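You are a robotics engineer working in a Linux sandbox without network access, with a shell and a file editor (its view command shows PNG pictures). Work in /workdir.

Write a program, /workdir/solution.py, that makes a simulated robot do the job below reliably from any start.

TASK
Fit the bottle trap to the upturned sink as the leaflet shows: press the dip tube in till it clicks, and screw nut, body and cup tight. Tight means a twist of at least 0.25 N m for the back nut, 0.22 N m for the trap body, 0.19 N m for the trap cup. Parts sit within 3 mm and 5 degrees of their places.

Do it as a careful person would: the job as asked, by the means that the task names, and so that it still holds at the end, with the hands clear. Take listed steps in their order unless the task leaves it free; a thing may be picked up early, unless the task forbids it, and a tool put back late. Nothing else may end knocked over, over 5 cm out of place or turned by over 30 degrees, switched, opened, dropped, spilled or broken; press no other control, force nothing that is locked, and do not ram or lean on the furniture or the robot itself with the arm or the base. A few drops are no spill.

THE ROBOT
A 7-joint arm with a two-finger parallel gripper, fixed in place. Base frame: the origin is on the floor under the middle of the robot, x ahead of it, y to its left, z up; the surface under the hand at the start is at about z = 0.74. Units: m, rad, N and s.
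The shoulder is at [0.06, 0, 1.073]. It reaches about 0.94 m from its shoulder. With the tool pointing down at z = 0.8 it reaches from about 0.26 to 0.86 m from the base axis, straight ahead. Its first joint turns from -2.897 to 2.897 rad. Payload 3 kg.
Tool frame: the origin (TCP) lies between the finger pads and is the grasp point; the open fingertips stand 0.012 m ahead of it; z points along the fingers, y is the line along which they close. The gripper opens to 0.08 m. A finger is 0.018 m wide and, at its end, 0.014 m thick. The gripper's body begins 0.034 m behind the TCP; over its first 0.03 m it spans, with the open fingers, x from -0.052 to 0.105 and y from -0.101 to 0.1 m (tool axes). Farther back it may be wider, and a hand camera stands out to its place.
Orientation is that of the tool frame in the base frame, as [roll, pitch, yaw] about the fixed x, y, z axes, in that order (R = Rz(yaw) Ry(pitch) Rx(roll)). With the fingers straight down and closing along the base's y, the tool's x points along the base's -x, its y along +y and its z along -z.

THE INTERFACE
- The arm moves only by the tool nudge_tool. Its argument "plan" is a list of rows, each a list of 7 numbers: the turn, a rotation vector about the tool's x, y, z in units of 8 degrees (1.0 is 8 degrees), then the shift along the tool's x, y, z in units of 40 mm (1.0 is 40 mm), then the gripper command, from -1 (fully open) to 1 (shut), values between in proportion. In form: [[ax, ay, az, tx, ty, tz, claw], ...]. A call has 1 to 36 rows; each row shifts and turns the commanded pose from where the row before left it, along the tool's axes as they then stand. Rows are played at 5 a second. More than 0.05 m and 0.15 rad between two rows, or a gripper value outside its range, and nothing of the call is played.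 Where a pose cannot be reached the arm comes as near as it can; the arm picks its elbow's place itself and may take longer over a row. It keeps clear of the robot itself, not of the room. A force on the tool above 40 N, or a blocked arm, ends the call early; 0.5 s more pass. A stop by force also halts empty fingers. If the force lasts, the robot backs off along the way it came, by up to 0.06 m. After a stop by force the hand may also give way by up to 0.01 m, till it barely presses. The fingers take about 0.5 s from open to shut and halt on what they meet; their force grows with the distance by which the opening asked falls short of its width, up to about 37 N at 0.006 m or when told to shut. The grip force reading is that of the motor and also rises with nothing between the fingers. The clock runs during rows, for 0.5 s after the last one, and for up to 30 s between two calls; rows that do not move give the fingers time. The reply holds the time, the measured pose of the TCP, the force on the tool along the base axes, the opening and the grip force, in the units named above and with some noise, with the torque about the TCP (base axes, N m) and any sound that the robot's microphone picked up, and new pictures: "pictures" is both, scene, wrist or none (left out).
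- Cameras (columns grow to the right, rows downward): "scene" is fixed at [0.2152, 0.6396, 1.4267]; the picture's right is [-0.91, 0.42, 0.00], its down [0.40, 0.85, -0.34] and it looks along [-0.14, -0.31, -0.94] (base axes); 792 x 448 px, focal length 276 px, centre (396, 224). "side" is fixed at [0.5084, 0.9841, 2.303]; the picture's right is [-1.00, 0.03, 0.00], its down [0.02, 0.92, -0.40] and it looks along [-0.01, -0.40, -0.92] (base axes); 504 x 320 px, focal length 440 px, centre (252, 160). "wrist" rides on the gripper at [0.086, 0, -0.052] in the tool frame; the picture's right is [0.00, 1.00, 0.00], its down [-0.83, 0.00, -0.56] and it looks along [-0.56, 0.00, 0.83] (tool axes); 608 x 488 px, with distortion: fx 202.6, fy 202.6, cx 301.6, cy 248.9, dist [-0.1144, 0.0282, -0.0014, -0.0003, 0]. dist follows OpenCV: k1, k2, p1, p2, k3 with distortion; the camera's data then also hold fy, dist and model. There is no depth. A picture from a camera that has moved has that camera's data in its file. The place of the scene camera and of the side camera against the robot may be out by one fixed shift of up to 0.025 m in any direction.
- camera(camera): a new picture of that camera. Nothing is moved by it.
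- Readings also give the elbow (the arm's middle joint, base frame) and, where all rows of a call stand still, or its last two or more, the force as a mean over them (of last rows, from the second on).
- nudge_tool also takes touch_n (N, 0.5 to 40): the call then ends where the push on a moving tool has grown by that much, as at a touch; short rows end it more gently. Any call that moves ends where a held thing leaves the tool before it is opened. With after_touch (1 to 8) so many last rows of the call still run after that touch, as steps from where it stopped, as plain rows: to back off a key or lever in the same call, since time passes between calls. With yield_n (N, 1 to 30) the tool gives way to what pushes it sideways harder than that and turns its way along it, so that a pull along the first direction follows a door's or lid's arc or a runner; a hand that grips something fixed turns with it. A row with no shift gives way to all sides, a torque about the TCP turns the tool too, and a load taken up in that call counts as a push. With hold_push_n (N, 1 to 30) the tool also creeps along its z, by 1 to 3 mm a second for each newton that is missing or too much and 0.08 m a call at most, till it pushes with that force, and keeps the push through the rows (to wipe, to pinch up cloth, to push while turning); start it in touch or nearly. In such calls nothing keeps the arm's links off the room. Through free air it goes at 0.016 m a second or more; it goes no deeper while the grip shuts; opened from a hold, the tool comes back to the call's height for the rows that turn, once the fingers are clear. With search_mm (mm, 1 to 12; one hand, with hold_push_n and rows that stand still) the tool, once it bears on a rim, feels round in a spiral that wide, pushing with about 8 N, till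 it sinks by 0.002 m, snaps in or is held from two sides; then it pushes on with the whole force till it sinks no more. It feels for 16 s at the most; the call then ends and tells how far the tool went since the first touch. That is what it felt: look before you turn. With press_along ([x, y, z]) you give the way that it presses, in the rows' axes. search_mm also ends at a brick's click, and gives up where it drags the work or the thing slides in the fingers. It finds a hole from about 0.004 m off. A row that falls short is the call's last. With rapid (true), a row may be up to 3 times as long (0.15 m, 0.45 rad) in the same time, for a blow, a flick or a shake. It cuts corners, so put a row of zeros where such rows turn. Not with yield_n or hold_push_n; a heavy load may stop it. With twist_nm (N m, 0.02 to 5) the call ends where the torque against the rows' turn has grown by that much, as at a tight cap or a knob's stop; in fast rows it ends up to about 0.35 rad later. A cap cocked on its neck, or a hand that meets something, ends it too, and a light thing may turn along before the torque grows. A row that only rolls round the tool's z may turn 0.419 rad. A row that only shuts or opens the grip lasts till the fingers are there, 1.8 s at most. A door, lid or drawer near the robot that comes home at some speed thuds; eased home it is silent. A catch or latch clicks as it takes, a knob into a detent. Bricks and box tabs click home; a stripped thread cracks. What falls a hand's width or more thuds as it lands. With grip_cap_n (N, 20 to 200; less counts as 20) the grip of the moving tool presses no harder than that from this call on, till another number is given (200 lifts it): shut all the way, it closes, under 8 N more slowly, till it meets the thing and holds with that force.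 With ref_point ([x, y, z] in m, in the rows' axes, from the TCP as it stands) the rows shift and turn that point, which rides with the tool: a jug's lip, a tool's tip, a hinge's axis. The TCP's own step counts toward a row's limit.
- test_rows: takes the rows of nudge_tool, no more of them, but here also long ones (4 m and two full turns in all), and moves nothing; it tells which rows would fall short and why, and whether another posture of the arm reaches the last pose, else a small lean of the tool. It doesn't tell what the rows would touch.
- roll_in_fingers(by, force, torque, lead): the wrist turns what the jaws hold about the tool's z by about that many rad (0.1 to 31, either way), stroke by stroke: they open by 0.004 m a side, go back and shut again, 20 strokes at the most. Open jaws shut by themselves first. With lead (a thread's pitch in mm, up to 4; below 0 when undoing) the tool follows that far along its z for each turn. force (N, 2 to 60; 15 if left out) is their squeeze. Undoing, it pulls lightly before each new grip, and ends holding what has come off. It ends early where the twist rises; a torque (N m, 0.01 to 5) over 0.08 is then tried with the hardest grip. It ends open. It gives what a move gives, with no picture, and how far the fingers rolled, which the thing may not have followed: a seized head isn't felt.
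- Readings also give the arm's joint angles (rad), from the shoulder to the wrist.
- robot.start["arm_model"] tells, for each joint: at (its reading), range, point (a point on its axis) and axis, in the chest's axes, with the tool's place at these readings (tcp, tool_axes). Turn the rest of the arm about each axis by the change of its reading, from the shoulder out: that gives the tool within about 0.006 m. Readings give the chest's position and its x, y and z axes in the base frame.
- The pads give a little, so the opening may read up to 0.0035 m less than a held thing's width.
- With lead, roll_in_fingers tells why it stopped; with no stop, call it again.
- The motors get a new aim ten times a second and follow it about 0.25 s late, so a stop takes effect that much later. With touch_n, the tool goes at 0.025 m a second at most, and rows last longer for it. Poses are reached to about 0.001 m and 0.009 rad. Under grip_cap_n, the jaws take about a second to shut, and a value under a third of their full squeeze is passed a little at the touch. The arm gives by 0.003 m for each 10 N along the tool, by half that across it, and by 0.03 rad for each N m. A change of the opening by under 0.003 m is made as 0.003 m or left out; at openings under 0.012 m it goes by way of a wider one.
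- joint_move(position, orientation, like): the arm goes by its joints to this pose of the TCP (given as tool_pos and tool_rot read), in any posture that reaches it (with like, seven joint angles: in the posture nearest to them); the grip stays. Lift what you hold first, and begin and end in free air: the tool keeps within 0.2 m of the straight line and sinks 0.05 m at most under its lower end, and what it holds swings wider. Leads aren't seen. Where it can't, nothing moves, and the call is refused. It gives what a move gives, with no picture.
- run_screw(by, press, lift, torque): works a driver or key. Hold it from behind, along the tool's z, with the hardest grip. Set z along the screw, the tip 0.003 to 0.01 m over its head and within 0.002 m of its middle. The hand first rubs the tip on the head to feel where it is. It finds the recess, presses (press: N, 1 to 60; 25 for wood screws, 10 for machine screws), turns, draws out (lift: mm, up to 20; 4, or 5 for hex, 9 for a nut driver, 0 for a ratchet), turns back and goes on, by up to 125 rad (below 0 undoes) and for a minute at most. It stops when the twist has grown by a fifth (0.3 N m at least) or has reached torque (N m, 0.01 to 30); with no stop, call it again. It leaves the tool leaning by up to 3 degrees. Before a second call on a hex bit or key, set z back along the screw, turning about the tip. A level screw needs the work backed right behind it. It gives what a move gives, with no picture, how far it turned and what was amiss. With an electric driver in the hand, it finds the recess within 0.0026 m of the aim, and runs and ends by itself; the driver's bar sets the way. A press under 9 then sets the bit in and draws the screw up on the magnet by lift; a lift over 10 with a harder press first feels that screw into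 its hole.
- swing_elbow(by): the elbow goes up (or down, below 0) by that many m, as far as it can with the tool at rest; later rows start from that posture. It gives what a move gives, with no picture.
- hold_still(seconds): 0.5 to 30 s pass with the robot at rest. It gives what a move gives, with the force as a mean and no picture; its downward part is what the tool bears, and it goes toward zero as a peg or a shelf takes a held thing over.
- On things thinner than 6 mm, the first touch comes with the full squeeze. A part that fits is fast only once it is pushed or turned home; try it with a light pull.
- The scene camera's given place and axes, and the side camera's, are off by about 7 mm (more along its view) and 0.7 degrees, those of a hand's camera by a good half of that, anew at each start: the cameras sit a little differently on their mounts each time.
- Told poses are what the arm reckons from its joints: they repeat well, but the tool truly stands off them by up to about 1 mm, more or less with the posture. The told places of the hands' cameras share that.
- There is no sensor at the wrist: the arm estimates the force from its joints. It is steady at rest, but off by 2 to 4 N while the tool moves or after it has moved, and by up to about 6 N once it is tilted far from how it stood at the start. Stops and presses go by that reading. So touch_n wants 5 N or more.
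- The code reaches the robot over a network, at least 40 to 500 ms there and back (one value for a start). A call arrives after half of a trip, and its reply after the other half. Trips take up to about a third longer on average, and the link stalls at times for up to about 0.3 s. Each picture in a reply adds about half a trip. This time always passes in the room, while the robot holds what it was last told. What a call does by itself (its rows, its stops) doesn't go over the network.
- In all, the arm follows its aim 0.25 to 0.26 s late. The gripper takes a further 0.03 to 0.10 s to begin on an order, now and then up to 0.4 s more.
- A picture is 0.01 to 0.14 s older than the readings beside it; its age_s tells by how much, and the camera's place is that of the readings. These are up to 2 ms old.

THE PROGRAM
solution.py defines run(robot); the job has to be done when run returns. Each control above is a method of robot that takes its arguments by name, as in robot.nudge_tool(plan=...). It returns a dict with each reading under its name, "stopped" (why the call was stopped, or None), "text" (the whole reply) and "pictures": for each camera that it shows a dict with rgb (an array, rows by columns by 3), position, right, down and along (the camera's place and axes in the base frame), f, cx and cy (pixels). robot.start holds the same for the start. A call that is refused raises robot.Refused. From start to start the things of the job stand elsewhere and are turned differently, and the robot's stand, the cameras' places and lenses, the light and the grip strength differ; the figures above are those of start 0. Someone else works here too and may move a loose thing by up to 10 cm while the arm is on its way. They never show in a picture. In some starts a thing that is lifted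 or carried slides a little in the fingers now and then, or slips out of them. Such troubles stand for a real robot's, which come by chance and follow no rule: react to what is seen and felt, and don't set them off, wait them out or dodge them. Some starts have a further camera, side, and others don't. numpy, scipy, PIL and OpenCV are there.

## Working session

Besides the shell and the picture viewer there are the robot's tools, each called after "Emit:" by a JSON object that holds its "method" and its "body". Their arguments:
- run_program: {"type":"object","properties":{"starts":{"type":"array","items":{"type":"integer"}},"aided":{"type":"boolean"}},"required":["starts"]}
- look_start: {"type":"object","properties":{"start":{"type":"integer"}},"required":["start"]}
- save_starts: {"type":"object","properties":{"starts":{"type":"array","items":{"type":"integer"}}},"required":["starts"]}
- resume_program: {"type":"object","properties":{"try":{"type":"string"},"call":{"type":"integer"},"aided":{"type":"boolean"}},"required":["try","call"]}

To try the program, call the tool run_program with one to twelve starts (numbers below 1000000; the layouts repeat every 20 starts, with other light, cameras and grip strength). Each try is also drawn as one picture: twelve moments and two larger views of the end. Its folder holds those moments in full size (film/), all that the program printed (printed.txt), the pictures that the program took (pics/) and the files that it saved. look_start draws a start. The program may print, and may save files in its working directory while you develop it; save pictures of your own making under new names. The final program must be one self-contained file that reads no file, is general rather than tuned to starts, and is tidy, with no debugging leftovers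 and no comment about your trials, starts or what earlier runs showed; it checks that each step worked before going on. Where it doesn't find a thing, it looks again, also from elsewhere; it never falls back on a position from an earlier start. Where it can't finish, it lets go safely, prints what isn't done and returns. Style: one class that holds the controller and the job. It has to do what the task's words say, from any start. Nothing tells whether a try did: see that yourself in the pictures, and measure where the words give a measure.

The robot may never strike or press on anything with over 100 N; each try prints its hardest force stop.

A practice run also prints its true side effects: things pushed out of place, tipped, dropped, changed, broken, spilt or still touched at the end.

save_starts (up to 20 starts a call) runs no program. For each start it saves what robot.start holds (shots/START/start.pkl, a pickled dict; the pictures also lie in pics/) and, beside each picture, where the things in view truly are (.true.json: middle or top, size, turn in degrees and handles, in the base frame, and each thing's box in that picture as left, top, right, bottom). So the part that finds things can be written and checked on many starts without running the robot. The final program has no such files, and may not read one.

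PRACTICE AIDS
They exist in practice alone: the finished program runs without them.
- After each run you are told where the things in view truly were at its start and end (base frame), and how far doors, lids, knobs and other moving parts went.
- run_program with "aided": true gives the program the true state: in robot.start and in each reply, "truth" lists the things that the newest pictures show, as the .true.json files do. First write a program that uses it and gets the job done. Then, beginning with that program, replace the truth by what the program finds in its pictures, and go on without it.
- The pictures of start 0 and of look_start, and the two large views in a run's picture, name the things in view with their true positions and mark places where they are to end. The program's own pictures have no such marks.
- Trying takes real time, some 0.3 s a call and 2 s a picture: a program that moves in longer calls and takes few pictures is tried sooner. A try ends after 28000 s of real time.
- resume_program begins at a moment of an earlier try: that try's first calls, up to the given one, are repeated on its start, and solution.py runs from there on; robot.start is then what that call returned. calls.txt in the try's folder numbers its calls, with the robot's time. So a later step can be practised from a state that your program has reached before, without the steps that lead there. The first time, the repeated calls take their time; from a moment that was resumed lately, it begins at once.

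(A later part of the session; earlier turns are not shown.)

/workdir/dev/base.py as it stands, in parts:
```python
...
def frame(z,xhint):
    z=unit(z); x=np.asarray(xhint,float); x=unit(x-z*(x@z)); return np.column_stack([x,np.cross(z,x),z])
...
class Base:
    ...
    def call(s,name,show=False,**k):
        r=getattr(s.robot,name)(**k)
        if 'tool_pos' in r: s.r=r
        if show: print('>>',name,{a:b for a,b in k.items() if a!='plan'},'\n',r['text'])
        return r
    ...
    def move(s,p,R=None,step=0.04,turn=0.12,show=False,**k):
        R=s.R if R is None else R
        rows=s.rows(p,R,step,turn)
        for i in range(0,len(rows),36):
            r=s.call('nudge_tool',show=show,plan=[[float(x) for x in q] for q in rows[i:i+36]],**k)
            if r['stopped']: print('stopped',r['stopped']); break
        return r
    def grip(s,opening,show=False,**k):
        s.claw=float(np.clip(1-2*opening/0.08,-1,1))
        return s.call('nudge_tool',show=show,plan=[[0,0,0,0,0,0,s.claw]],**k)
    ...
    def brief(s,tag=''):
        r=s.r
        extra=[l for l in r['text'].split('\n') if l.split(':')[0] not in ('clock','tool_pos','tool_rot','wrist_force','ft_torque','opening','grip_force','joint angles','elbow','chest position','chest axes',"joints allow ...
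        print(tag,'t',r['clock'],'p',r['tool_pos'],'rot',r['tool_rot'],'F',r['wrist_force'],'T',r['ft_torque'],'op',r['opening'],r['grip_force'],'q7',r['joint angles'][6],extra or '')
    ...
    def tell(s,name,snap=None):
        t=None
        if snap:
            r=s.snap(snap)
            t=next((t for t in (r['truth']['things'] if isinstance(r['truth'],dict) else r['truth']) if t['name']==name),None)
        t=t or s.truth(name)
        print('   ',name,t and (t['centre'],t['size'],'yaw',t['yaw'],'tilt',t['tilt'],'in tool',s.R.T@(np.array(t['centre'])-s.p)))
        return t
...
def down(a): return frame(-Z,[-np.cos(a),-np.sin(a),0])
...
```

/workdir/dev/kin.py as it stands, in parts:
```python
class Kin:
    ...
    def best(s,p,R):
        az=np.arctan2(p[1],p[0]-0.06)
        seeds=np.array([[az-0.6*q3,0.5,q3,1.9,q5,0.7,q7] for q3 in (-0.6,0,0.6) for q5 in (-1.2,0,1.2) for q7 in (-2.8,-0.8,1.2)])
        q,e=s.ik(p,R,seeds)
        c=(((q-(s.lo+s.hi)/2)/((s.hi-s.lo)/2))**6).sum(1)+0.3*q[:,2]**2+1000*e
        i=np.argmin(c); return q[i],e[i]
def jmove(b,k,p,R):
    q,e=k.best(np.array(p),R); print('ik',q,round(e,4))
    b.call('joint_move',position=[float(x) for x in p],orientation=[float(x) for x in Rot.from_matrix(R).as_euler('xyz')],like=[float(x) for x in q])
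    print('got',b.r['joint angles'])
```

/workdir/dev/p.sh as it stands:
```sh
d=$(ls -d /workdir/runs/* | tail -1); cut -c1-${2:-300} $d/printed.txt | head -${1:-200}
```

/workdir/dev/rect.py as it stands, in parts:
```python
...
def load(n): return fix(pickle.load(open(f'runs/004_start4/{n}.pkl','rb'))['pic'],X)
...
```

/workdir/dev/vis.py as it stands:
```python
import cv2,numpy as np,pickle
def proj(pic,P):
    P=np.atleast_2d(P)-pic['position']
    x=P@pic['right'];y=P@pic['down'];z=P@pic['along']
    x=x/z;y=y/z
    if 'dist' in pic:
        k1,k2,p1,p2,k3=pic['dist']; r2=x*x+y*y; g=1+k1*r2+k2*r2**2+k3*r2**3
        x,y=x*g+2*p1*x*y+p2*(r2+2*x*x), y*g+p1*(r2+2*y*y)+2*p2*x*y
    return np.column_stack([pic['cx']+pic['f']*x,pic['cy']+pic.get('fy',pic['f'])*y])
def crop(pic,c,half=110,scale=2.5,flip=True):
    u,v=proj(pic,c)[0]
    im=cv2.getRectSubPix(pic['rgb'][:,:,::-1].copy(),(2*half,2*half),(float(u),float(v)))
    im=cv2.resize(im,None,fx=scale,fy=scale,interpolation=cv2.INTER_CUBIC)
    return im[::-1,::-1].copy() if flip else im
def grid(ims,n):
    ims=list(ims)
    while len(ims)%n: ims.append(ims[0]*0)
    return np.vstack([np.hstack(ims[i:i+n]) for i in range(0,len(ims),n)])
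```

```bash
cd /workdir; sh dev/p.sh 60 360
```

```text
clock: 523.6
tool_pos: [0.433, 0.2236, 0.9759]
tool_rot: [-3.117, 0.878, -0.502]
wrist_force: [-1.6, 1.9, 2.8]
mean force: [-0.9, 2.12, 8.09]
ft_torque: [-0.1, 0.13, 0.07]
opening: 0.0234
grip_force: 26.9
joint angles: [0.361, 0.154, -0.086, 2.185, 0.602, 1.515, -2.618]
elbow: [0.184, 0.0392, 1.3728]
joints allow a turn about the tool's z of: [4.712, -1.047]
the tool went since the first touch: [-0.0009, -0.0014, -0.0188]
chest position: [0.0001, 0.0001, 1.073]
chest axes: [[1.0, 0.0, 0.0], [0.0, 1.0, 0.0], [0.0, 0.0, 1.0]]
stopped in row 5: it sank and bears again, or is held from two sides; the commanded pose is now the measured one
pull t 524.7 p [0.4328, 0.2236, 0.9771] rot [-3.117, 0.878, -0.502] F [-1.4, 1.6, 2.4] T [-0.14, 0.03, 0.01] op 0.0234 27.4 q7 -2.616 
    dip tube ([0.429, 0.227, 0.938], [0.026, 0.026, 0.098], 'yaw', -53.0, 'tilt', 178, 'in tool', array([ 0.0269, -0.0004,  0.0288]))
pull t 525.9 p [0.4331, 0.2237, 0.9798] rot [-3.117, 0.878, -0.501] F [-0.8, 1.4, 1.8] T [-0.1, 0.09, -0.02] op 0.0234 26.5 q7 -2.615 
    dip tube ([0.429, 0.227, 0.94], [0.026, 0.026, 0.098], 'yaw', -53.0, 'tilt', 178, 'in tool', array([ 0.0273, -0.0002,  0.0294]))
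pull t 527.2 p [0.4328, 0.2237, 0.9815] rot [-3.117, 0.878, -0.501] F [-0.4, 1.1, 1.7] T [-0.12, 0.01, -0.01] op 0.0234 27.2 q7 -2.611 
    dip tube ([0.429, 0.227, 0.942], [0.026, 0.026, 0.098], 'yaw', -53.0, 'tilt', 178, 'in tool', array([ 0.0273, -0.0004,  0.029 ]))
pull t 528.4 p [0.4329, 0.2235, 0.9835] rot [-3.117, 0.876, -0.503] F [-0.5, 1.9, 2.1] T [-0.05, 0.06, 0.11] op 0.0234 27.0 q7 -2.609 
    dip tube ([0.429, 0.227, 0.944], [0.026, 0.026, 0.098], 'yaw', -53.0, 'tilt', 178, 'in tool', array([ 0.0271, -0.0005,  0.0292]))
pull t 529.6 p [0.4331, 0.2235, 0.9858] rot [-3.117, 0.876, -0.503] F [-0.8, 1.6, 1.8] T [-0.08, 0.1, -0.02] op 0.0234 26.9 q7 -2.606 
    dip tube ([0.429, 0.227, 0.946], [0.026, 0.026, 0.098], 'yaw', -53.0, 'tilt', 179, 'in tool', array([ 0.0272, -0.0004,  0.0296]))
pull t 530.8 p [0.433, 0.2238, 0.987] rot [-3.117, 0.878, -0.503] F [-0.6, 1.8, 1.0] T [-0.14, 0.13, 0.04] op 0.0234 27.0 q7 -2.606 
    dip tube ([0.429, 0.227, 0.947], [0.026, 0.026, 0.098], 'yaw', -53.0, 'tilt', 178, 'in tool', array([ 0.0276, -0.0002,  0.0294]))
stopped stopped in row 17: the force on the tool changed by as much as was asked; the commanded pose now lies on the row's line, as far along as the tool got
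push t 534.9 p [0.433, 0.2242, 0.976] rot [-3.117, 0.878, -0.503] F [-0.7, 1.3, 2.5] T [-0.14, -0.01, 0.04] op 0.0234 27.0 q7 -2.618 ["stopped in row 17: the force on the tool changed by as much as was asked; the commanded pose now lies on the row's line, as far along as the tool got"]
    dip tube ([0.429, 0.227, 0.936], [0.026, 0.026, 0.098], 'yaw', -53.0, 'tilt', 179, 'in tool', array([0.0277, 0.0002, 0.0293]))
    dip tube ([0.429, 0.228, 0.936], [0.026, 0.026, 0.098], 'yaw', -52.0, 'tilt', 180, 'in tool', array([ 0.0579, -0.0009,  0.0952]))
ik [ 0.5978 -0.2993 -0.0429  2.4933 -0.0156  0.9475  0.0423] 0.0
got [0.567, -0.298, -0.014, 2.492, -0.005, 0.948, 0.033]
stopped stopped in row 9: the force on the tool changed by as much as was asked; the commanded pose now lies on the row's line, as far along as the tool got
on t 545.9 p [0.4286, 0.2285, 0.9976] rot [-3.141, 0.0, -2.616] F [-0.2, 0.7, 1.2] T [-0.12, 0.09, -0.03] op 0.0122 0.1 q7 0.031 ["stopped in row 9: the force on the tool changed by as much as was asked; the commanded pose now lies on the row's line, as far along as the tool got"]
    dip tube ([0.429, 0.228, 0.936], [0.026, 0.026, 0.098], 'yaw', -52.0, 'tilt', 180, 'in tool', array([-0.0001, -0.0006,  0.0616]))
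press t 548.1 p [0.4288, 0.2286, 0.9975] rot [-3.141, 0.003, -2.616] F [-1.0, 0.4, 12.9] T [-0.1, 0.2, -0.06] op 0.0122 0.0 q7 0.031 ['mean force: [-1.7, 0.2, 13.77]']
    dip tube ([0.429, 0.228, 0.936], [0.026, 0.026, 0.098], 'yaw', -52.0, 'tilt', 180, 'in tool', array([ 0.0003, -0.0006,  0.0615]))
press t 550.3 p [0.4291, 0.2286, 0.9975] rot [-3.141, 0.005, -2.616] F [-2.2, -0.5, 21.9] T [-0.12, 0.32, -0.04] op 0.0122 0.2 q7 0.031 ['mean force: [-2.24, -0.14, 21.37]']
    dip tube ([0.429, 0.228, 0.936], [0.026, 0.026, 0.098], 'yaw', -52.0, 'tilt', 180, 'in tool', array([ 0.0007, -0.0004,  0.0615]))
press t 552.6 p [0.4297, 0.2288, 0.9974] rot [3.142, 0.007, -2.616] F [-3.1, -1.5, 28.6] T [-0.2, 0.36, -0.04] op 0.0122 0.3 q7 0.03 ['mean force: [-3.16, -1.37, 29.06]']
    dip tube ([0.429, 0.228, 0.936], [0.026, 0.026, 0.098], 'yaw', -52.0, 'tilt', 179, 'in tool', array([ 0.0014, -0.0003,  0.0614]))
stopped stopped in row 7: the force on the tool passed its limit at 42 N (the readings are from after the stop); the commanded pose is now the measured one
hard t 554.6 p [0.4316, 0.2294, 0.9975] rot [3.142, 0.007, -2.616] F [-0.5, 0.3, 3.1] T [-0.08, 0.04, -0.14] op 0.0122 0.3 q7 0.03 ['stops so far: 1, the hardest at 42 N', 'stopped in row 7: the force on the tool passed its limit at 42 N (the readings are from after the stop); the commanded pose is now the measured one']
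    dip tube ([0.429, 0.229, 0.936], [0.026, 0.026, 0.098], 'yaw', -53.0, 'tilt', 180, 'in tool', array([0.0029, 0.001 , 0.0615]))
```

```bash
cd /workdir; python3 - <<'EOF'
import sys; sys.path.insert(0,'dev')
from vis import *
ims=[]
for i in range(6):
    d=pickle.load(open(f'runs/004_start4/tube{i}.pkl','rb')); t=[t for t in d['truth'] if t['name']=='dip tube'][0]; print(t)
    im=crop(d['pic'],t['centre'],130,2.0); ims.append((255*(im/255.)**0.7).astype('uint8'))
cv2.imwrite('dev/b.png',grid(ims,3))
for i in range(9): print(cv2.imread(f'dev/leaf{i}.png').shape)
EOF
ls runs/003_start11
```

```text
{'name': 'dip tube', 'centre': [0.613, 0.233, 0.765], 'size': [0.026, 0.026, 0.098], 'yaw': -11.0, 'tilt': 90, 'foot_top_z': [0.752, 0.778]}
{'name': 'dip tube', 'centre': [0.613, 0.233, 0.765], 'size': [0.026, 0.026, 0.098], 'yaw': -11.0, 'tilt': 90, 'foot_top_z': [0.752, 0.778]}
{'name': 'dip tube', 'centre': [0.613, 0.233, 0.765], 'size': [0.026, 0.026, 0.098], 'yaw': -11.0, 'tilt': 90, 'foot_top_z': [0.752, 0.778]}
{'name': 'dip tube', 'centre': [0.606, 0.171, 0.764], 'size': [0.026, 0.026, 0.098], 'yaw': -11.0, 'tilt': 90, 'foot_top_z': [0.747, 0.781]}
{'name': 'dip tube', 'centre': [0.606, 0.171, 0.764], 'size': [0.026, 0.026, 0.098], 'yaw': -11.0, 'tilt': 90, 'foot_top_z': [0.747, 0.781]}
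{'name': 'dip tube', 'centre': [0.606, 0.171, 0.764], 'size': [0.026, 0.026, 0.098], 'yaw': -11.0, 'tilt': 90, 'foot_top_z': [0.747, 0.781]}
(1220, 1520, 3)
(1220, 1520, 3)
(1220, 1520, 3)
(1220, 1520, 3)
(1220, 1520, 3)
(1220, 1520, 3)
(1220, 1520, 3)
(1220, 1520, 3)
(1220, 1520, 3)
calls.txt
film
film.png
leaf0.pkl
leaf0.png
leaf1.pkl
leaf1.png
leaf2.pkl
leaf2.png
leaf3.pkl
leaf3.png
leaf4.pkl
leaf4.png
leaf5.pkl
leaf5.png
leaf6.pkl
leaf6.png
leaf7.pkl
leaf7.png
leaf8.pkl
leaf8.png
pics
printed.txt
solution.py
```

View /workdir/dev/b.png

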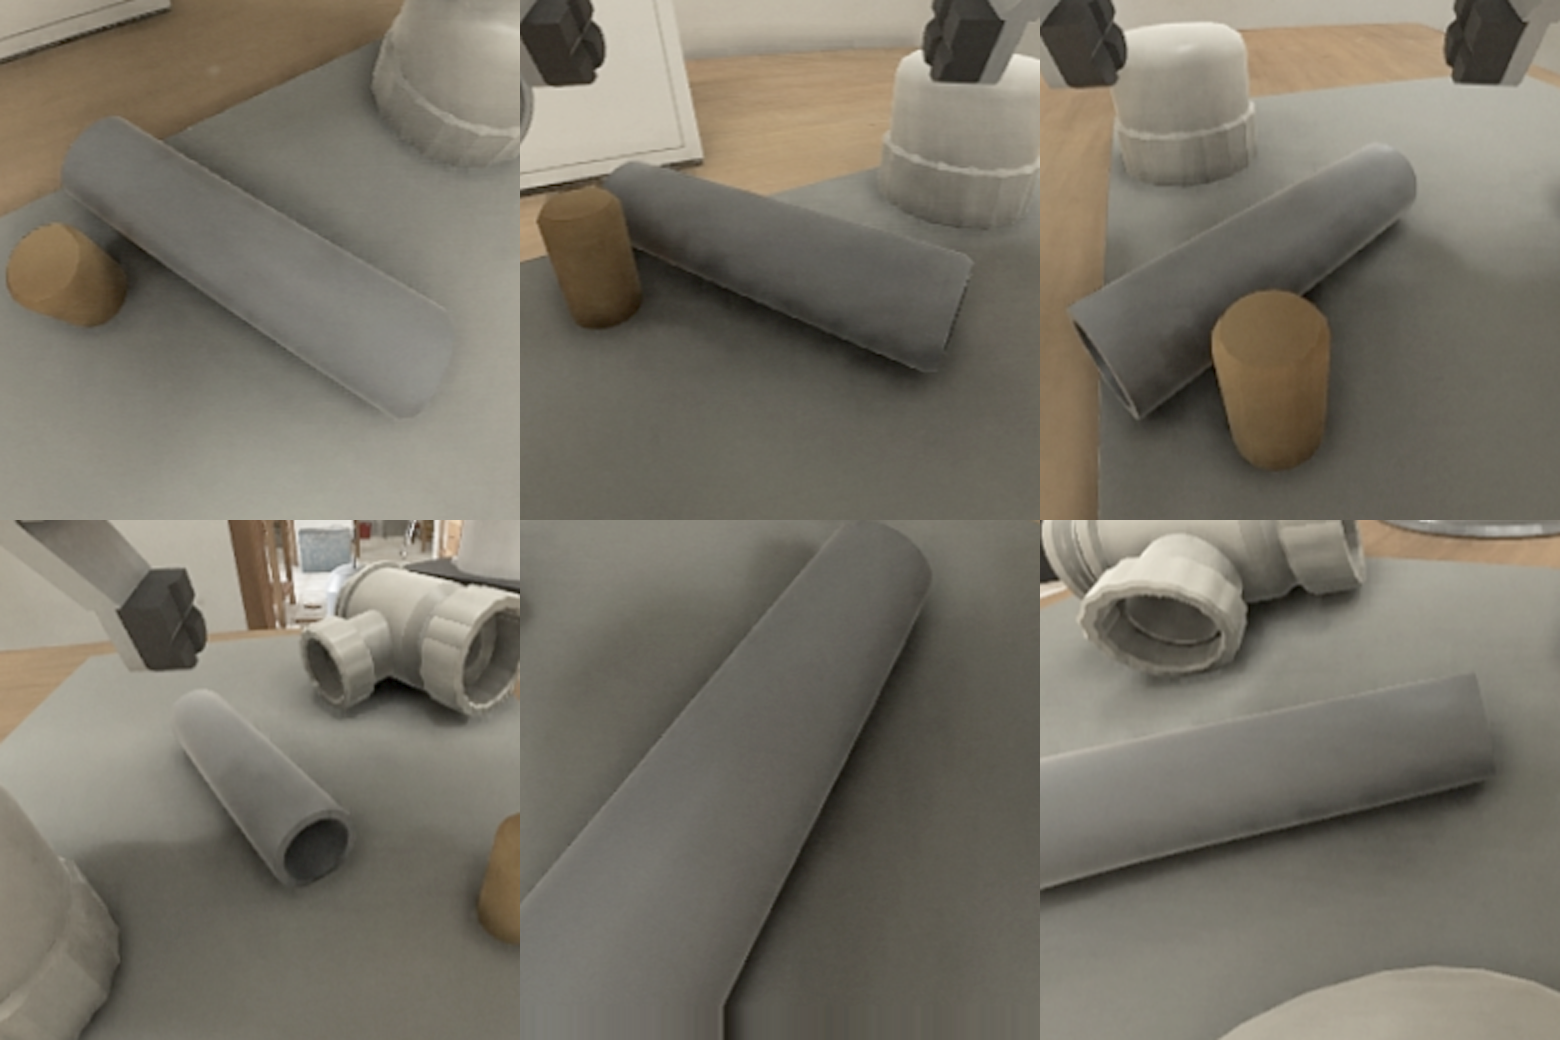

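```bash
cd /workdir; python3 - <<'EOF'
import sys; sys.path.insert(0,'dev')
from vis import *
cv2.imwrite('dev/b.png',grid([cv2.resize(cv2.imread(f'dev/leaf{i}.png'),None,fx=0.35,fy=0.35,interpolation=cv2.INTER_AREA) for i in range(9)],3))
EOF
cat > dev/e15.py <<'EOF'
def run(robot):
    b=Base(robot); k=Kin(robot.start); b.claw=1-2*0.045/0.08; name='dip tube'
    top=np.array([0.429,0.228,0.957])
    b.move(b.p+[0,0,0.1])
    yaw=np.radians(-6); c=np.array([0.61,0.046,0.764])
    ax=np.array([np.cos(yaw),np.sin(yaw),0])
    phi=np.radians(55); zt=-np.cos(phi)*ax-np.sin(phi)*Z
    R=frame(zt,Z); g=c+ax*0.040+Z*0.004
    jmove(b,k,g-zt*0.06+Z*0.15,R); b.move(g-zt*0.06,R); b.tell(name,'t0')
    b.move(g,R,step=0.005,touch_n=6); b.brief('at'); b.tell(name,'t1'); b.grip(0); b.brief('grip'); b.tell(name,'t2')
    b.move(g+Z*0.3,R); b.tell(name,'t3')
    o=c-ax*0.049; M=frame(ax,-Z); best=None
    for a in np.radians(np.arange(0,360,30)):
        N=frame(Z,[np.cos(a),np.sin(a),0])@M.T; p=top+N@(g-o); q,e=k.best(p,N@R)
        c=(((q-(k.lo+k.hi)/2)/((k.hi-k.lo)/2))**6).sum()+1000*e
        if best is None or c<best[0]: best=(c,p,N@R)
    _,p,R=best
    jmove(b,k,p+Z*0.04,R); b.move(p+Z*0.005,R); t=b.tell(name,'t4')
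    d=top-t['centre']; d[2]=0; b.move(b.p+d,R); b.tell(name)
    b.move(b.p-Z*0.035,R,step=0.005,touch_n=5); b.brief('in'); b.tell(name,'t5')
    b.move(b.p-Z*0.05,R,step=0.001,touch_n=5); b.brief('in'); b.tell(name,'t6')
    al=[float(x) for x in b.R.T@-Z]
    b.call('nudge_tool',plan=[[0,0,0,0,0,0,1]]*5,hold_push_n=9,press_along=al,search_mm=4); b.brief('search'); b.tell(name)
    for f in (10,14,18,22,26):
        r=b.call('nudge_tool',plan=[[0,0,0,0,0,0,1]]*8,hold_push_n=f,press_along=al); b.brief('press'); b.tell(name); print([k for k in r])
EOF
cat dev/base.py dev/kin.py dev/e15.py > solution.py
```

```text
(no output)
```

View /workdir/dev/b.png

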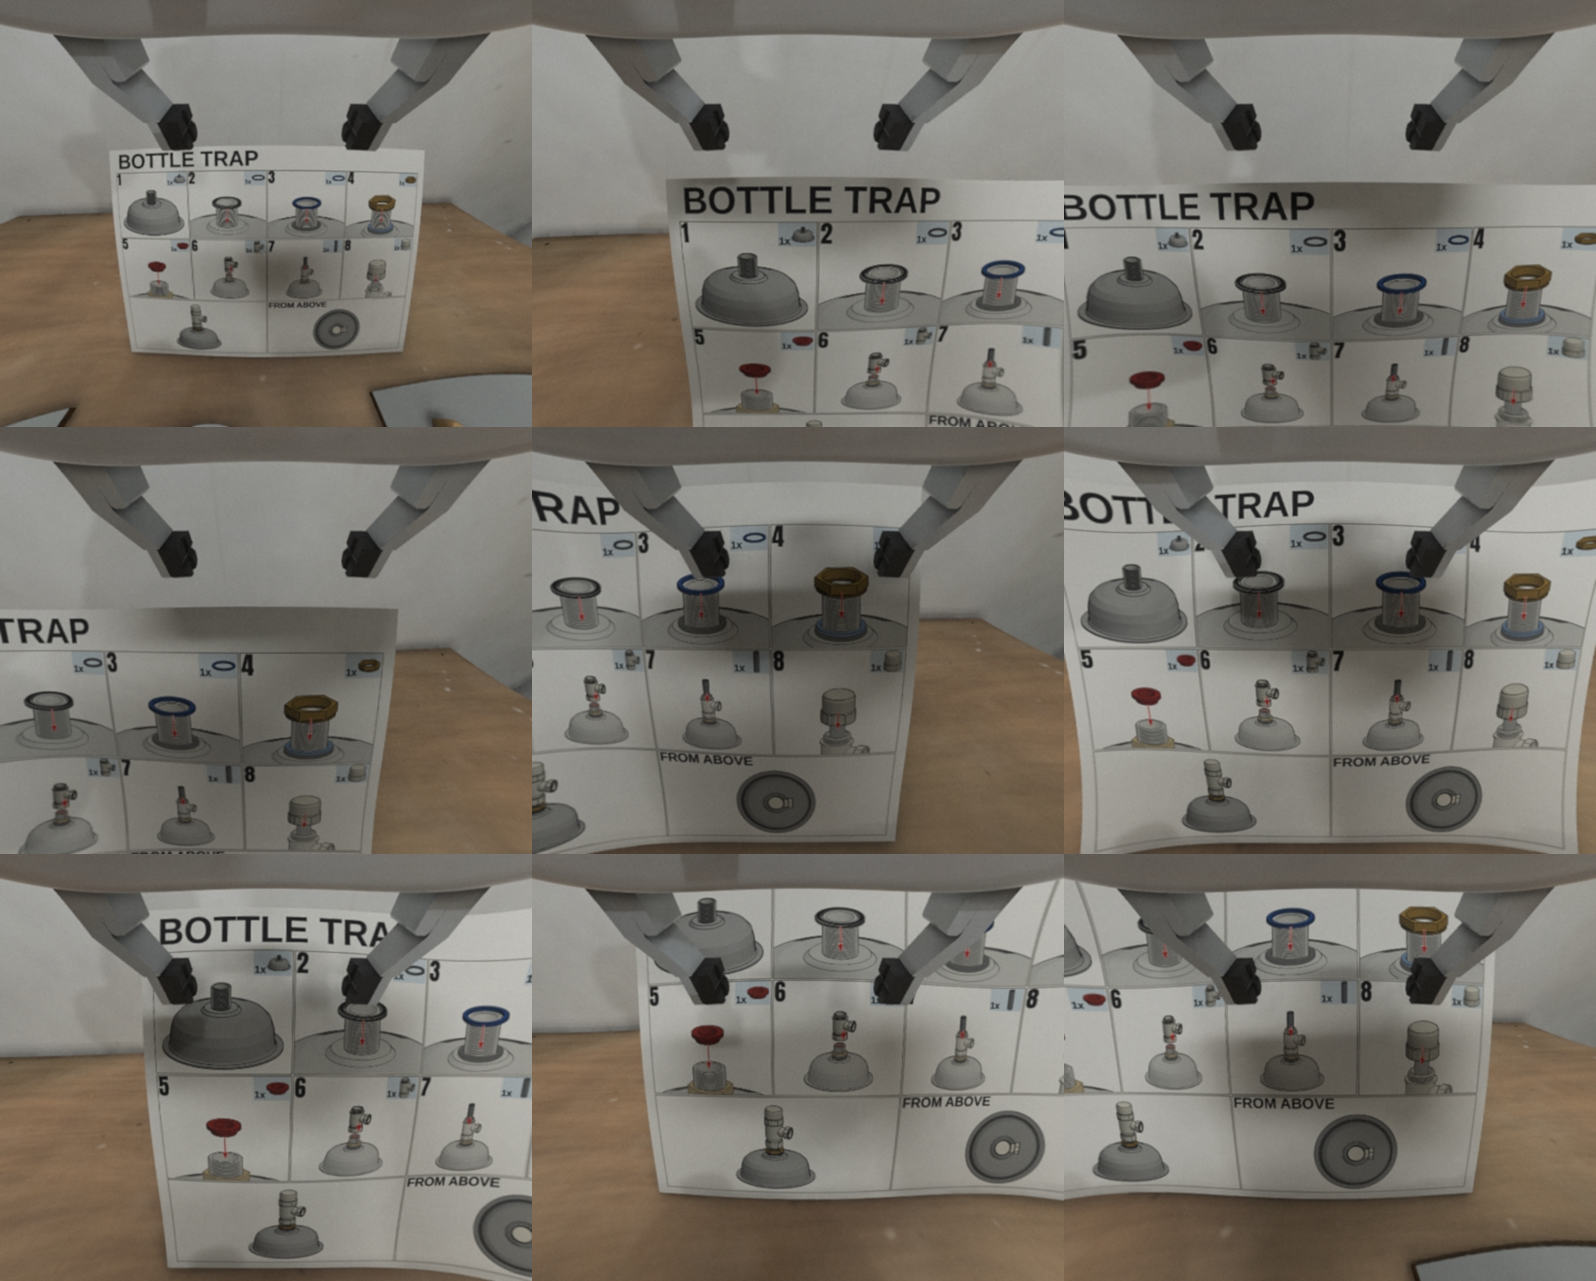

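Emit:
{"method": "resume_program", "body": {"try": "019_start13", "call": 363, "aided": true}}

```text
start 13: the program ran to its end; ended at 550 s after 32 calls; force stops 0; side effects: tr tube is still touched; picture: runs/024_start13/film.png
truly, at the start (base frame, m): upturned steel sink middle [0.441, 0.226, 0.807], turned -72.0 degrees; rubber seal middle [0.265, 0.466, 0.762], turned -38.0 degrees; plastic washer middle [0.179, 0.534, 0.762], turned -38.0 degrees; stepped gasket middle [0.155, 0.464, 0.757], turned 29.0 degrees; back nut middle [0.346, 0.503, 0.759], turned 29.0 degrees; trap body middle [0.7, 0.087, 0.777], turned -141.0 degrees; dip tube middle [0.61, 0.051, 0.765], turned -96.0 degrees; trap cup middle [0.855, 0.025, 0.778], turned -68.0 degrees; parts board middle [0.213, 0.488, 0.75], turned -38.0 degrees
truly, at the end (base frame, m): upturned steel sink middle [0.429, 0.228, 0.807], turned -76.0 degrees; rubber seal middle [0.429, 0.228, 0.83], turned -54.0 degrees; plastic washer middle [0.428, 0.228, 0.835], turned -83.0 degrees; back nut middle [0.429, 0.228, 0.844], turned 1.0 degrees; trap body middle [0.417, 0.234, 0.909], turned 153.0 degrees; dip tube middle [0.429, 0.229, 0.936], turned -6.0 degrees; trap cup middle [0.855, 0.025, 0.778], turned -68.0 degrees; leaflet middle [0.675, 0.516, 0.873], turned -40.0 degrees; parts board middle [0.704, 0.039, 0.761], turned -45.0 degrees; parts board middle [0.213, 0.488, 0.75], turned -38.0 degrees
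lt', 2, 'in tool', array([0.0294, 0.0006, 0.023 ]))
['stopped', 'text', 'clock', 'tool_pos', 'tool_rot', 'wrist_force', 'mean force', 'ft_torque', 'opening', 'grip_force', 'joint angles', 'elbow', "joints allow a turn about the tool's z of", 'chest position', 'chest axes', 'truth', 'pictures']
press t 543.0 p [0.4319, 0.2283, 0.9737] rot [3.133, 0.974, -0.531] F [-3.1, -0.2, 13.6] T [-0.21, 0.45, 0.15] op 0.0234 26.6 q7 -2.606 ['mean force: [-3.36, -0.26, 13.56]']
    dip tube ([0.429, 0.229, 0.937], [0.026, 0.026, 0.098], 'yaw', -7.0, 'tilt', 2, 'in tool', array([0.0288, 0.0007, 0.023 ]))
['stopped', 'text', 'clock', 'tool_pos', 'tool_rot', 'wrist_force', 'mean force', 'ft_torque', 'opening', 'grip_force', 'joint angles', 'elbow', "joints allow a turn about the tool's z of", 'chest position', 'chest axes', 'truth', 'pictures']
press t 545.2 p [0.4321, 0.2284, 0.9736] rot [3.129, 0.97, -0.532] F [-2.7, -0.2, 16.0] T [-0.46, 0.44, 0.23] op 0.0234 27.1 q7 -2.604 ['mean force: [-3.44, -0.45, 17.24]']
    dip tube ([0.429, 0.229, 0.937], [0.026, 0.026, 0.098], 'yaw', -7.0, 'tilt', 2, 'in tool', array([0.0285, 0.0008, 0.0232]))
['stopped', 'text', 'clock', 'tool_pos', 'tool_rot', 'wrist_force', 'mean force', 'ft_torque', 'opening', 'grip_force', 'joint angles', 'elbow', "joints allow a turn about the tool's z of", 'chest position', 'chest axes', 'truth', 'pictures']
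press t 547.5 p [0.4324, 0.2268, 0.9727] rot [3.138, 0.974, -0.525] F [-6.1, -4.0, 24.4] T [-0.24, 0.5, 0.25] op 0.0234 26.8 q7 -2.611 ['mean force: [-5.07, -3.13, 20.97]', 'heard: snap']
    dip tube ([0.429, 0.228, 0.936], [0.026, 0.026, 0.098], 'yaw', -6.0, 'tilt', 1, 'in tool', array([0.0284, 0.0006, 0.0236]))
['stopped', 'text', 'clock', 'tool_pos', 'tool_rot', 'wrist_force', 'mean force', 'ft_torque', 'opening', 'grip_force', 'joint angles', 'elbow', "joints allow a turn about the tool's z of", 'chest position', 'chest axes', 'heard', 'truth', 'pictures']
press t 549.7 p [0.4325, 0.2269, 0.9726] rot [3.138, 0.972, -0.525] F [-6.2, -4.0, 24.4] T [-0.25, 0.46, 0.26] op 0.0234 27.4 q7 -2.611 ['mean force: [-6.42, -4.04, 25.42]']
    dip tube ([0.429, 0.229, 0.936], [0.026, 0.026, 0.098], 'yaw', -6.0, 'tilt', 1, 'in tool', array([ 0.0279, -0.0001,  0.024 ]))
['stopped', 'text', 'clock', 'tool_pos', 'tool_rot', 'wrist_force', 'mean force', 'ft_torque', 'opening', 'grip_force', 'joint angles', 'elbow', "joints allow a turn about the tool's z of", 'chest position', 'chest axes', 'truth', 'pictures']
```

```bash
cd /workdir; sh dev/p.sh 60 420 | grep -v "^\['stopped"
```

```text
ik [ 0.0363  0.7801 -0.0062  1.1372  0.0846  1.8302  0.1313] 0.0
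got [0.033, 0.78, 0.0, 1.136, 0.08, 1.829, 0.134]
    dip tube ([0.61, 0.046, 0.764], [0.026, 0.026, 0.098], 'yaw', -96.0, 'tilt', 90, 'in tool', array([0.0298, 0.0004, 0.0868]))
at t 499.5 p [0.6492, 0.0427, 0.7679] rot [-3.14, -0.609, 3.037] F [-0.2, 0.4, 1.5] T [0.04, 0.06, 0.14] op 0.0445 0.0 q7 0.11 
    dip tube ([0.61, 0.046, 0.764], [0.026, 0.026, 0.098], 'yaw', -96.0, 'tilt', 90, 'in tool', array([ 0.03  , -0.0008,  0.0257]))
grip t 501.0 p [0.649, 0.0423, 0.7678] rot [3.136, -0.609, 3.04] F [-0.3, 1.3, 0.0] T [-0.1, 0.19, 0.1] op 0.0237 26.9 q7 0.106 ['mean force: [-0.33, 1.17, 0.32]']
    dip tube ([0.61, 0.046, 0.764], [0.026, 0.026, 0.098], 'yaw', -96.0, 'tilt', 90, 'in tool', array([ 0.03  , -0.0004,  0.0255]))
    dip tube ([0.611, 0.046, 1.064], [0.026, 0.026, 0.098], 'yaw', -95.0, 'tilt', 90, 'in tool', array([0.0296, 0.    , 0.0257]))
ik [ 0.2474  0.0513 -0.0027  2.0488  0.6229  1.7916 -2.4797] 0.0
got [0.265, 0.052, -0.021, 2.046, 0.623, 1.796, -2.478]
    dip tube ([0.429, 0.228, 1.011], [0.026, 0.026, 0.098], 'yaw', -8.0, 'tilt', 0, 'in tool', array([ 0.0295, -0.0002,  0.0261]))
    dip tube ([0.429, 0.228, 1.012], [0.026, 0.026, 0.098], 'yaw', -8.0, 'tilt', 0, 'in tool', array([ 0.0291, -0.0003,  0.0258]))
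in t 511.8 p [0.433, 0.2256, 1.0154] rot [3.142, 0.958, -0.522] F [-1.1, 2.7, 2.6] T [-0.11, 0.0, 0.39] op 0.0237 26.5 q7 -2.566 
    dip tube ([0.429, 0.228, 0.977], [0.026, 0.026, 0.098], 'yaw', -8.0, 'tilt', 0, 'in tool', array([ 0.0287, -0.0001,  0.0259]))
stopped stopped in row 5: the force on the tool changed by as much as was asked; the commanded pose now lies on the row's line, as far along as the tool got
in t 521.3 p [0.4323, 0.2265, 0.9761] rot [3.14, 0.957, -0.526] F [-0.2, 1.2, 2.7] T [-0.22, 0.01, 0.3] op 0.0237 27.1 q7 -2.608 ["stopped in row 5: the force on the tool changed by as much as was asked; the commanded pose now lies on the row's line, as far along as the tool got"]
    dip tube ([0.429, 0.228, 0.937], [0.026, 0.026, 0.098], 'yaw', -8.0, 'tilt', 0, 'in tool', array([0.0299, 0.0003, 0.0255]))
search t 538.5 p [0.4311, 0.2289, 0.9744] rot [3.127, 0.975, -0.534] F [-4.8, -0.6, 9.6] T [-0.2, 0.43, 0.1] op 0.0234 27.1 q7 -2.604 ['mean force: [-0.3, 0.77, 10.0]', 'the tool went since the first touch: [-0.0011, 0.0027, -0.0017]']
    dip tube ([0.428, 0.23, 0.937], [0.026, 0.026, 0.098], 'yaw', -7.0, 'tilt', 2, 'in tool', array([0.0291, 0.0003, 0.0237]))
press t 540.8 p [0.4316, 0.2285, 0.9742] rot [3.128, 0.974, -0.534] F [-3.6, -1.1, 12.7] T [-0.33, 0.43, 0.14] op 0.0234 27.4 q7 -2.602 ['mean force: [-3.61, 0.17, 9.99]']
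    dip tube ([0.429, 0.229, 0.937], [0.026, 0.026, 0.098], 'yaw', -7.0, 'tilt', 2, 'in tool', array([0.0294, 0.0006, 0.023 ]))
press t 543.0 p [0.4319, 0.2283, 0.9737] rot [3.133, 0.974, -0.531] F [-3.1, -0.2, 13.6] T [-0.21, 0.45, 0.15] op 0.0234 26.6 q7 -2.606 ['mean force: [-3.36, -0.26, 13.56]']
    dip tube ([0.429, 0.229, 0.937], [0.026, 0.026, 0.098], 'yaw', -7.0, 'tilt', 2, 'in tool', array([0.0288, 0.0007, 0.023 ]))
press t 545.2 p [0.4321, 0.2284, 0.9736] rot [3.129, 0.97, -0.532] F [-2.7, -0.2, 16.0] T [-0.46, 0.44, 0.23] op 0.0234 27.1 q7 -2.604 ['mean force: [-3.44, -0.45, 17.24]']
    dip tube ([0.429, 0.229, 0.937], [0.026, 0.026, 0.098], 'yaw', -7.0, 'tilt', 2, 'in tool', array([0.0285, 0.0008, 0.0232]))
press t 547.5 p [0.4324, 0.2268, 0.9727] rot [3.138, 0.974, -0.525] F [-6.1, -4.0, 24.4] T [-0.24, 0.5, 0.25] op 0.0234 26.8 q7 -2.611 ['mean force: [-5.07, -3.13, 20.97]', 'heard: snap']
    dip tube ([0.429, 0.228, 0.936], [0.026, 0.026, 0.098], 'yaw', -6.0, 'tilt', 1, 'in tool', array([0.0284, 0.0006, 0.0236]))
press t 549.7 p [0.4325, 0.2269, 0.9726] rot [3.138, 0.972, -0.525] F [-6.2, -4.0, 24.4] T [-0.25, 0.46, 0.26] op 0.0234 27.4 q7 -2.611 ['mean force: [-6.42, -4.04, 25.42]']
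    dip tube ([0.429, 0.229, 0.936], [0.026, 0.026, 0.098], 'yaw', -6.0, 'tilt', 1, 'in tool', array([ 0.0279, -0.0001,  0.024 ]))
```

```bash
cd /workdir; tail -2 runs/024_start13/calls.txt; cat > dev/e17.py <<'EOF'
def run(robot):
    b=Base(robot); k=Kin(robot.start); b.claw=1; name='dip tube'
    def T():
        t={t['name']:t for t in robot.camera(camera='scene')['truth']}; return [(t[n]['centre'],t[n]['yaw'],t[n]['tilt']) for n in ('trap cup','trap body','upturned steel sink') if n in t]
    b.move(b.p+Z*0.0005,step=0.001); b.brief('rel')
    for i in range(3):
        b.move(b.p+Z*0.0012,step=0.001); b.brief('pull'); b.tell(name)
    b.grip(0.05); b.move(b.p-b.R[:,2]*0.04); b.move(b.p+Z*0.06); b.tell(name); name='trap cup'
    top=np.array([0.429,0.228,0.957]); c=np.array([0.855,0.025,0.752]); R=down(0)
    b.grip(0.076); jmove(b,k,np.array([0.8,0.03,0.95]),R); b.move(c+Z*0.09,R); b.brief('above'); b.tell(name,'c0')
    b.move(c+Z*0.033,R,step=0.005); b.brief('at'); b.grip(0); b.brief('grip'); b.tell(name,'c1')
    b.move(c+[-0.01,0,0.08],R); b.move(c+[-0.1,0,0.3],R); R=down(np.radians(30+100)); b.move(top+Z*0.09,R); t=b.tell(name,'c2')
    d=top-t['centre']; d[2]=0; b.move(b.p+d-Z*0.045,R,step=0.01); b.tell(name,'c3')
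    b.move(b.p-Z*0.03,R,step=0.001,touch_n=5); b.brief('on'); b.tell(name,'c4')
    c=b.p.copy()
    for i in range(12):
        r=b.call('nudge_tool',plan=[[0,0,0,0,0,0,1]]*3+[[0,0,2.0,0,0,0,1]]*12,hold_push_n=10,twist_nm=0.4); b.brief('turn'); print(T())
        if r['stopped']: break
        z=b.p[2]
        b.grip(0.066)
        back=b.r['joint angles'][6]-(-2.0); n=int(np.ceil(back/0.41))
        b.call('nudge_tool',plan=[[0,0,-back/n/np.radians(8),0,0,0,b.claw]]*n); b.move([c[0],c[1],z],frame(-Z,b.R[:,0])); b.grip(0)
    for i in range(20):
        r=b.call('nudge_tool',plan=[[0,0,0.3,0,0,0,1]]*1+[[0,0,0,0,0,0,1]]*3,hold_push_n=16); print(r['tool_rot'][2],r['ft_torque'][2],T(),r.get('heard'))
        if r['ft_torque'][2]>1.1: break
    b.grip(0.07); b.move(b.p+[0,0,0.05]); b.tell(name,'c5')
EOF
cat dev/base.py dev/kin.py dev/e17.py > solution.py
```

```text
394 549.7 s nudge_tool
395 549.7 s camera
```

Emit:
{"method": "resume_program", "body": {"try": "024_start13", "call": 395, "aided": true}}

```text
start 13: the program ran to its end; ended at 664 s after 101 calls; force stops 0; side effects: none; picture: runs/025_start13/film.png
truly, at the start (base frame, m): upturned steel sink middle [0.441, 0.226, 0.807], turned -72.0 degrees; rubber seal middle [0.265, 0.466, 0.762], turned -38.0 degrees; plastic washer middle [0.179, 0.534, 0.762], turned -38.0 degrees; stepped gasket middle [0.155, 0.464, 0.757], turned 29.0 degrees; back nut middle [0.346, 0.503, 0.759], turned 29.0 degrees; trap body middle [0.7, 0.087, 0.777], turned -141.0 degrees; dip tube middle [0.61, 0.051, 0.765], turned -96.0 degrees; trap cup middle [0.855, 0.025, 0.778], turned -68.0 degrees; parts board middle [0.213, 0.488, 0.75], turned -38.0 degrees
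truly, at the end (base frame, m): upturned steel sink middle [0.429, 0.229, 0.807], turned -77.0 degrees; rubber seal middle [0.429, 0.228, 0.83], turned -54.0 degrees; back nut middle [0.429, 0.229, 0.844], turned 1.0 degrees; trap body middle [0.417, 0.236, 0.909], turned 147.0 degrees; dip tube middle [0.429, 0.229, 0.936], turned -13.0 degrees; trap cup middle [0.429, 0.229, 0.969], turned 56.0 degrees; leaflet middle [0.675, 0.516, 0.873], turned -40.0 degrees; parts board middle [0.704, 0.039, 0.761], turned -45.0 degrees; parts board middle [0.213, 0.488, 0.75], turned -38.0 degrees
 0.236, 0.909], 147.0, 0), ([0.429, 0.228, 0.807], -76.0, 0)] None
-2.875 0.29 [([0.429, 0.228, 0.969], 60.0, 0), ([0.418, 0.236, 0.909], 147.0, 0), ([0.429, 0.228, 0.807], -76.0, 0)] None
-2.913 0.29 [([0.429, 0.228, 0.969], 58.0, 0), ([0.418, 0.236, 0.909], 147.0, 0), ([0.429, 0.228, 0.807], -76.0, 0)] None
-2.953 0.23 [([0.429, 0.228, 0.969], 56.0, 0), ([0.418, 0.236, 0.909], 147.0, 0), ([0.429, 0.228, 0.807], -76.0, 0)] None
-2.985 0.61 [([0.429, 0.228, 0.969], 56.0, 0), ([0.418, 0.236, 0.909], 147.0, 0), ([0.429, 0.228, 0.807], -76.0, 0)] None
-3.026 0.76 [([0.429, 0.228, 0.969], 56.0, 0), ([0.418, 0.236, 0.909], 147.0, 0), ([0.429, 0.228, 0.807], -76.0, 0)] None
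-3.061 0.82 [([0.429, 0.228, 0.969], 56.0, 0), ([0.418, 0.236, 0.909], 147.0, 0), ([0.429, 0.228, 0.807], -76.0, 0)] None
-3.107 0.74 [([0.429, 0.228, 0.969], 56.0, 0), ([0.418, 0.236, 0.909], 147.0, 0), ([0.429, 0.228, 0.807], -76.0, 0)] None
3.124 0.52 [([0.429, 0.228, 0.969], 56.0, 0), ([0.418, 0.236, 0.909], 147.0, 0), ([0.429, 0.228, 0.807], -76.0, 0)] None
3.088 0.67 [([0.429, 0.228, 0.969], 56.0, 0), ([0.418, 0.236, 0.909], 147.0, 0), ([0.429, 0.228, 0.807], -76.0, 0)] None
3.046 0.63 [([0.429, 0.228, 0.969], 56.0, 0), ([0.418, 0.236, 0.909], 147.0, 0), ([0.429, 0.228, 0.807], -76.0, 0)] None
2.998 0.5 [([0.429, 0.228, 0.969], 56.0, 0), ([0.418, 0.236, 0.909], 147.0, 0), ([0.429, 0.228, 0.807], -76.0, 0)] None
2.958 0.49 [([0.429, 0.228, 0.969], 56.0, 0), ([0.418, 0.236, 0.909], 147.0, 0), ([0.429, 0.228, 0.807], -76.0, 0)] None
2.913 0.35 [([0.429, 0.228, 0.969], 56.0, 0), ([0.418, 0.236, 0.909], 147.0, 0), ([0.429, 0.228, 0.807], -76.0, 0)] None
2.866 0.23 [([0.429, 0.228, 0.969], 56.0, 0), ([0.418, 0.236, 0.909], 147.0, 0), ([0.429, 0.228, 0.807], -77.0, 0)] None
2.831 0.55 [([0.429, 0.228, 0.969], 56.0, 0), ([0.418, 0.236, 0.909], 147.0, 0), ([0.429, 0.228, 0.807], -77.0, 0)] None
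2.794 0.81 [([0.429, 0.228, 0.969], 56.0, 0), ([0.418, 0.236, 0.909], 147.0, 0), ([0.429, 0.228, 0.807], -77.0, 0)] None
2.768 1.06 [([0.429, 0.229, 0.969], 56.0, 0), ([0.418, 0.236, 0.909], 147.0, 0), ([0.429, 0.228, 0.807], -77.0, 0)] None
2.721 1.03 [([0.429, 0.229, 0.969], 56.0, 0), ([0.418, 0.236, 0.909], 147.0, 0), ([0.429, 0.229, 0.807], -77.0, 0)] None
2.679 1.11 [([0.429, 0.229, 0.969], 56.0, 0), ([0.417, 0.236, 0.909], 147.0, 0), ([0.429, 0.229, 0.807], -77.0, 0)] None
    trap cup ([0.429, 0.229, 0.969], [0.058, 0.058, 0.053], 'yaw', 56.0, 'tilt', 0, 'in tool', array([0.0011, 0.0002, 0.0453]))
```

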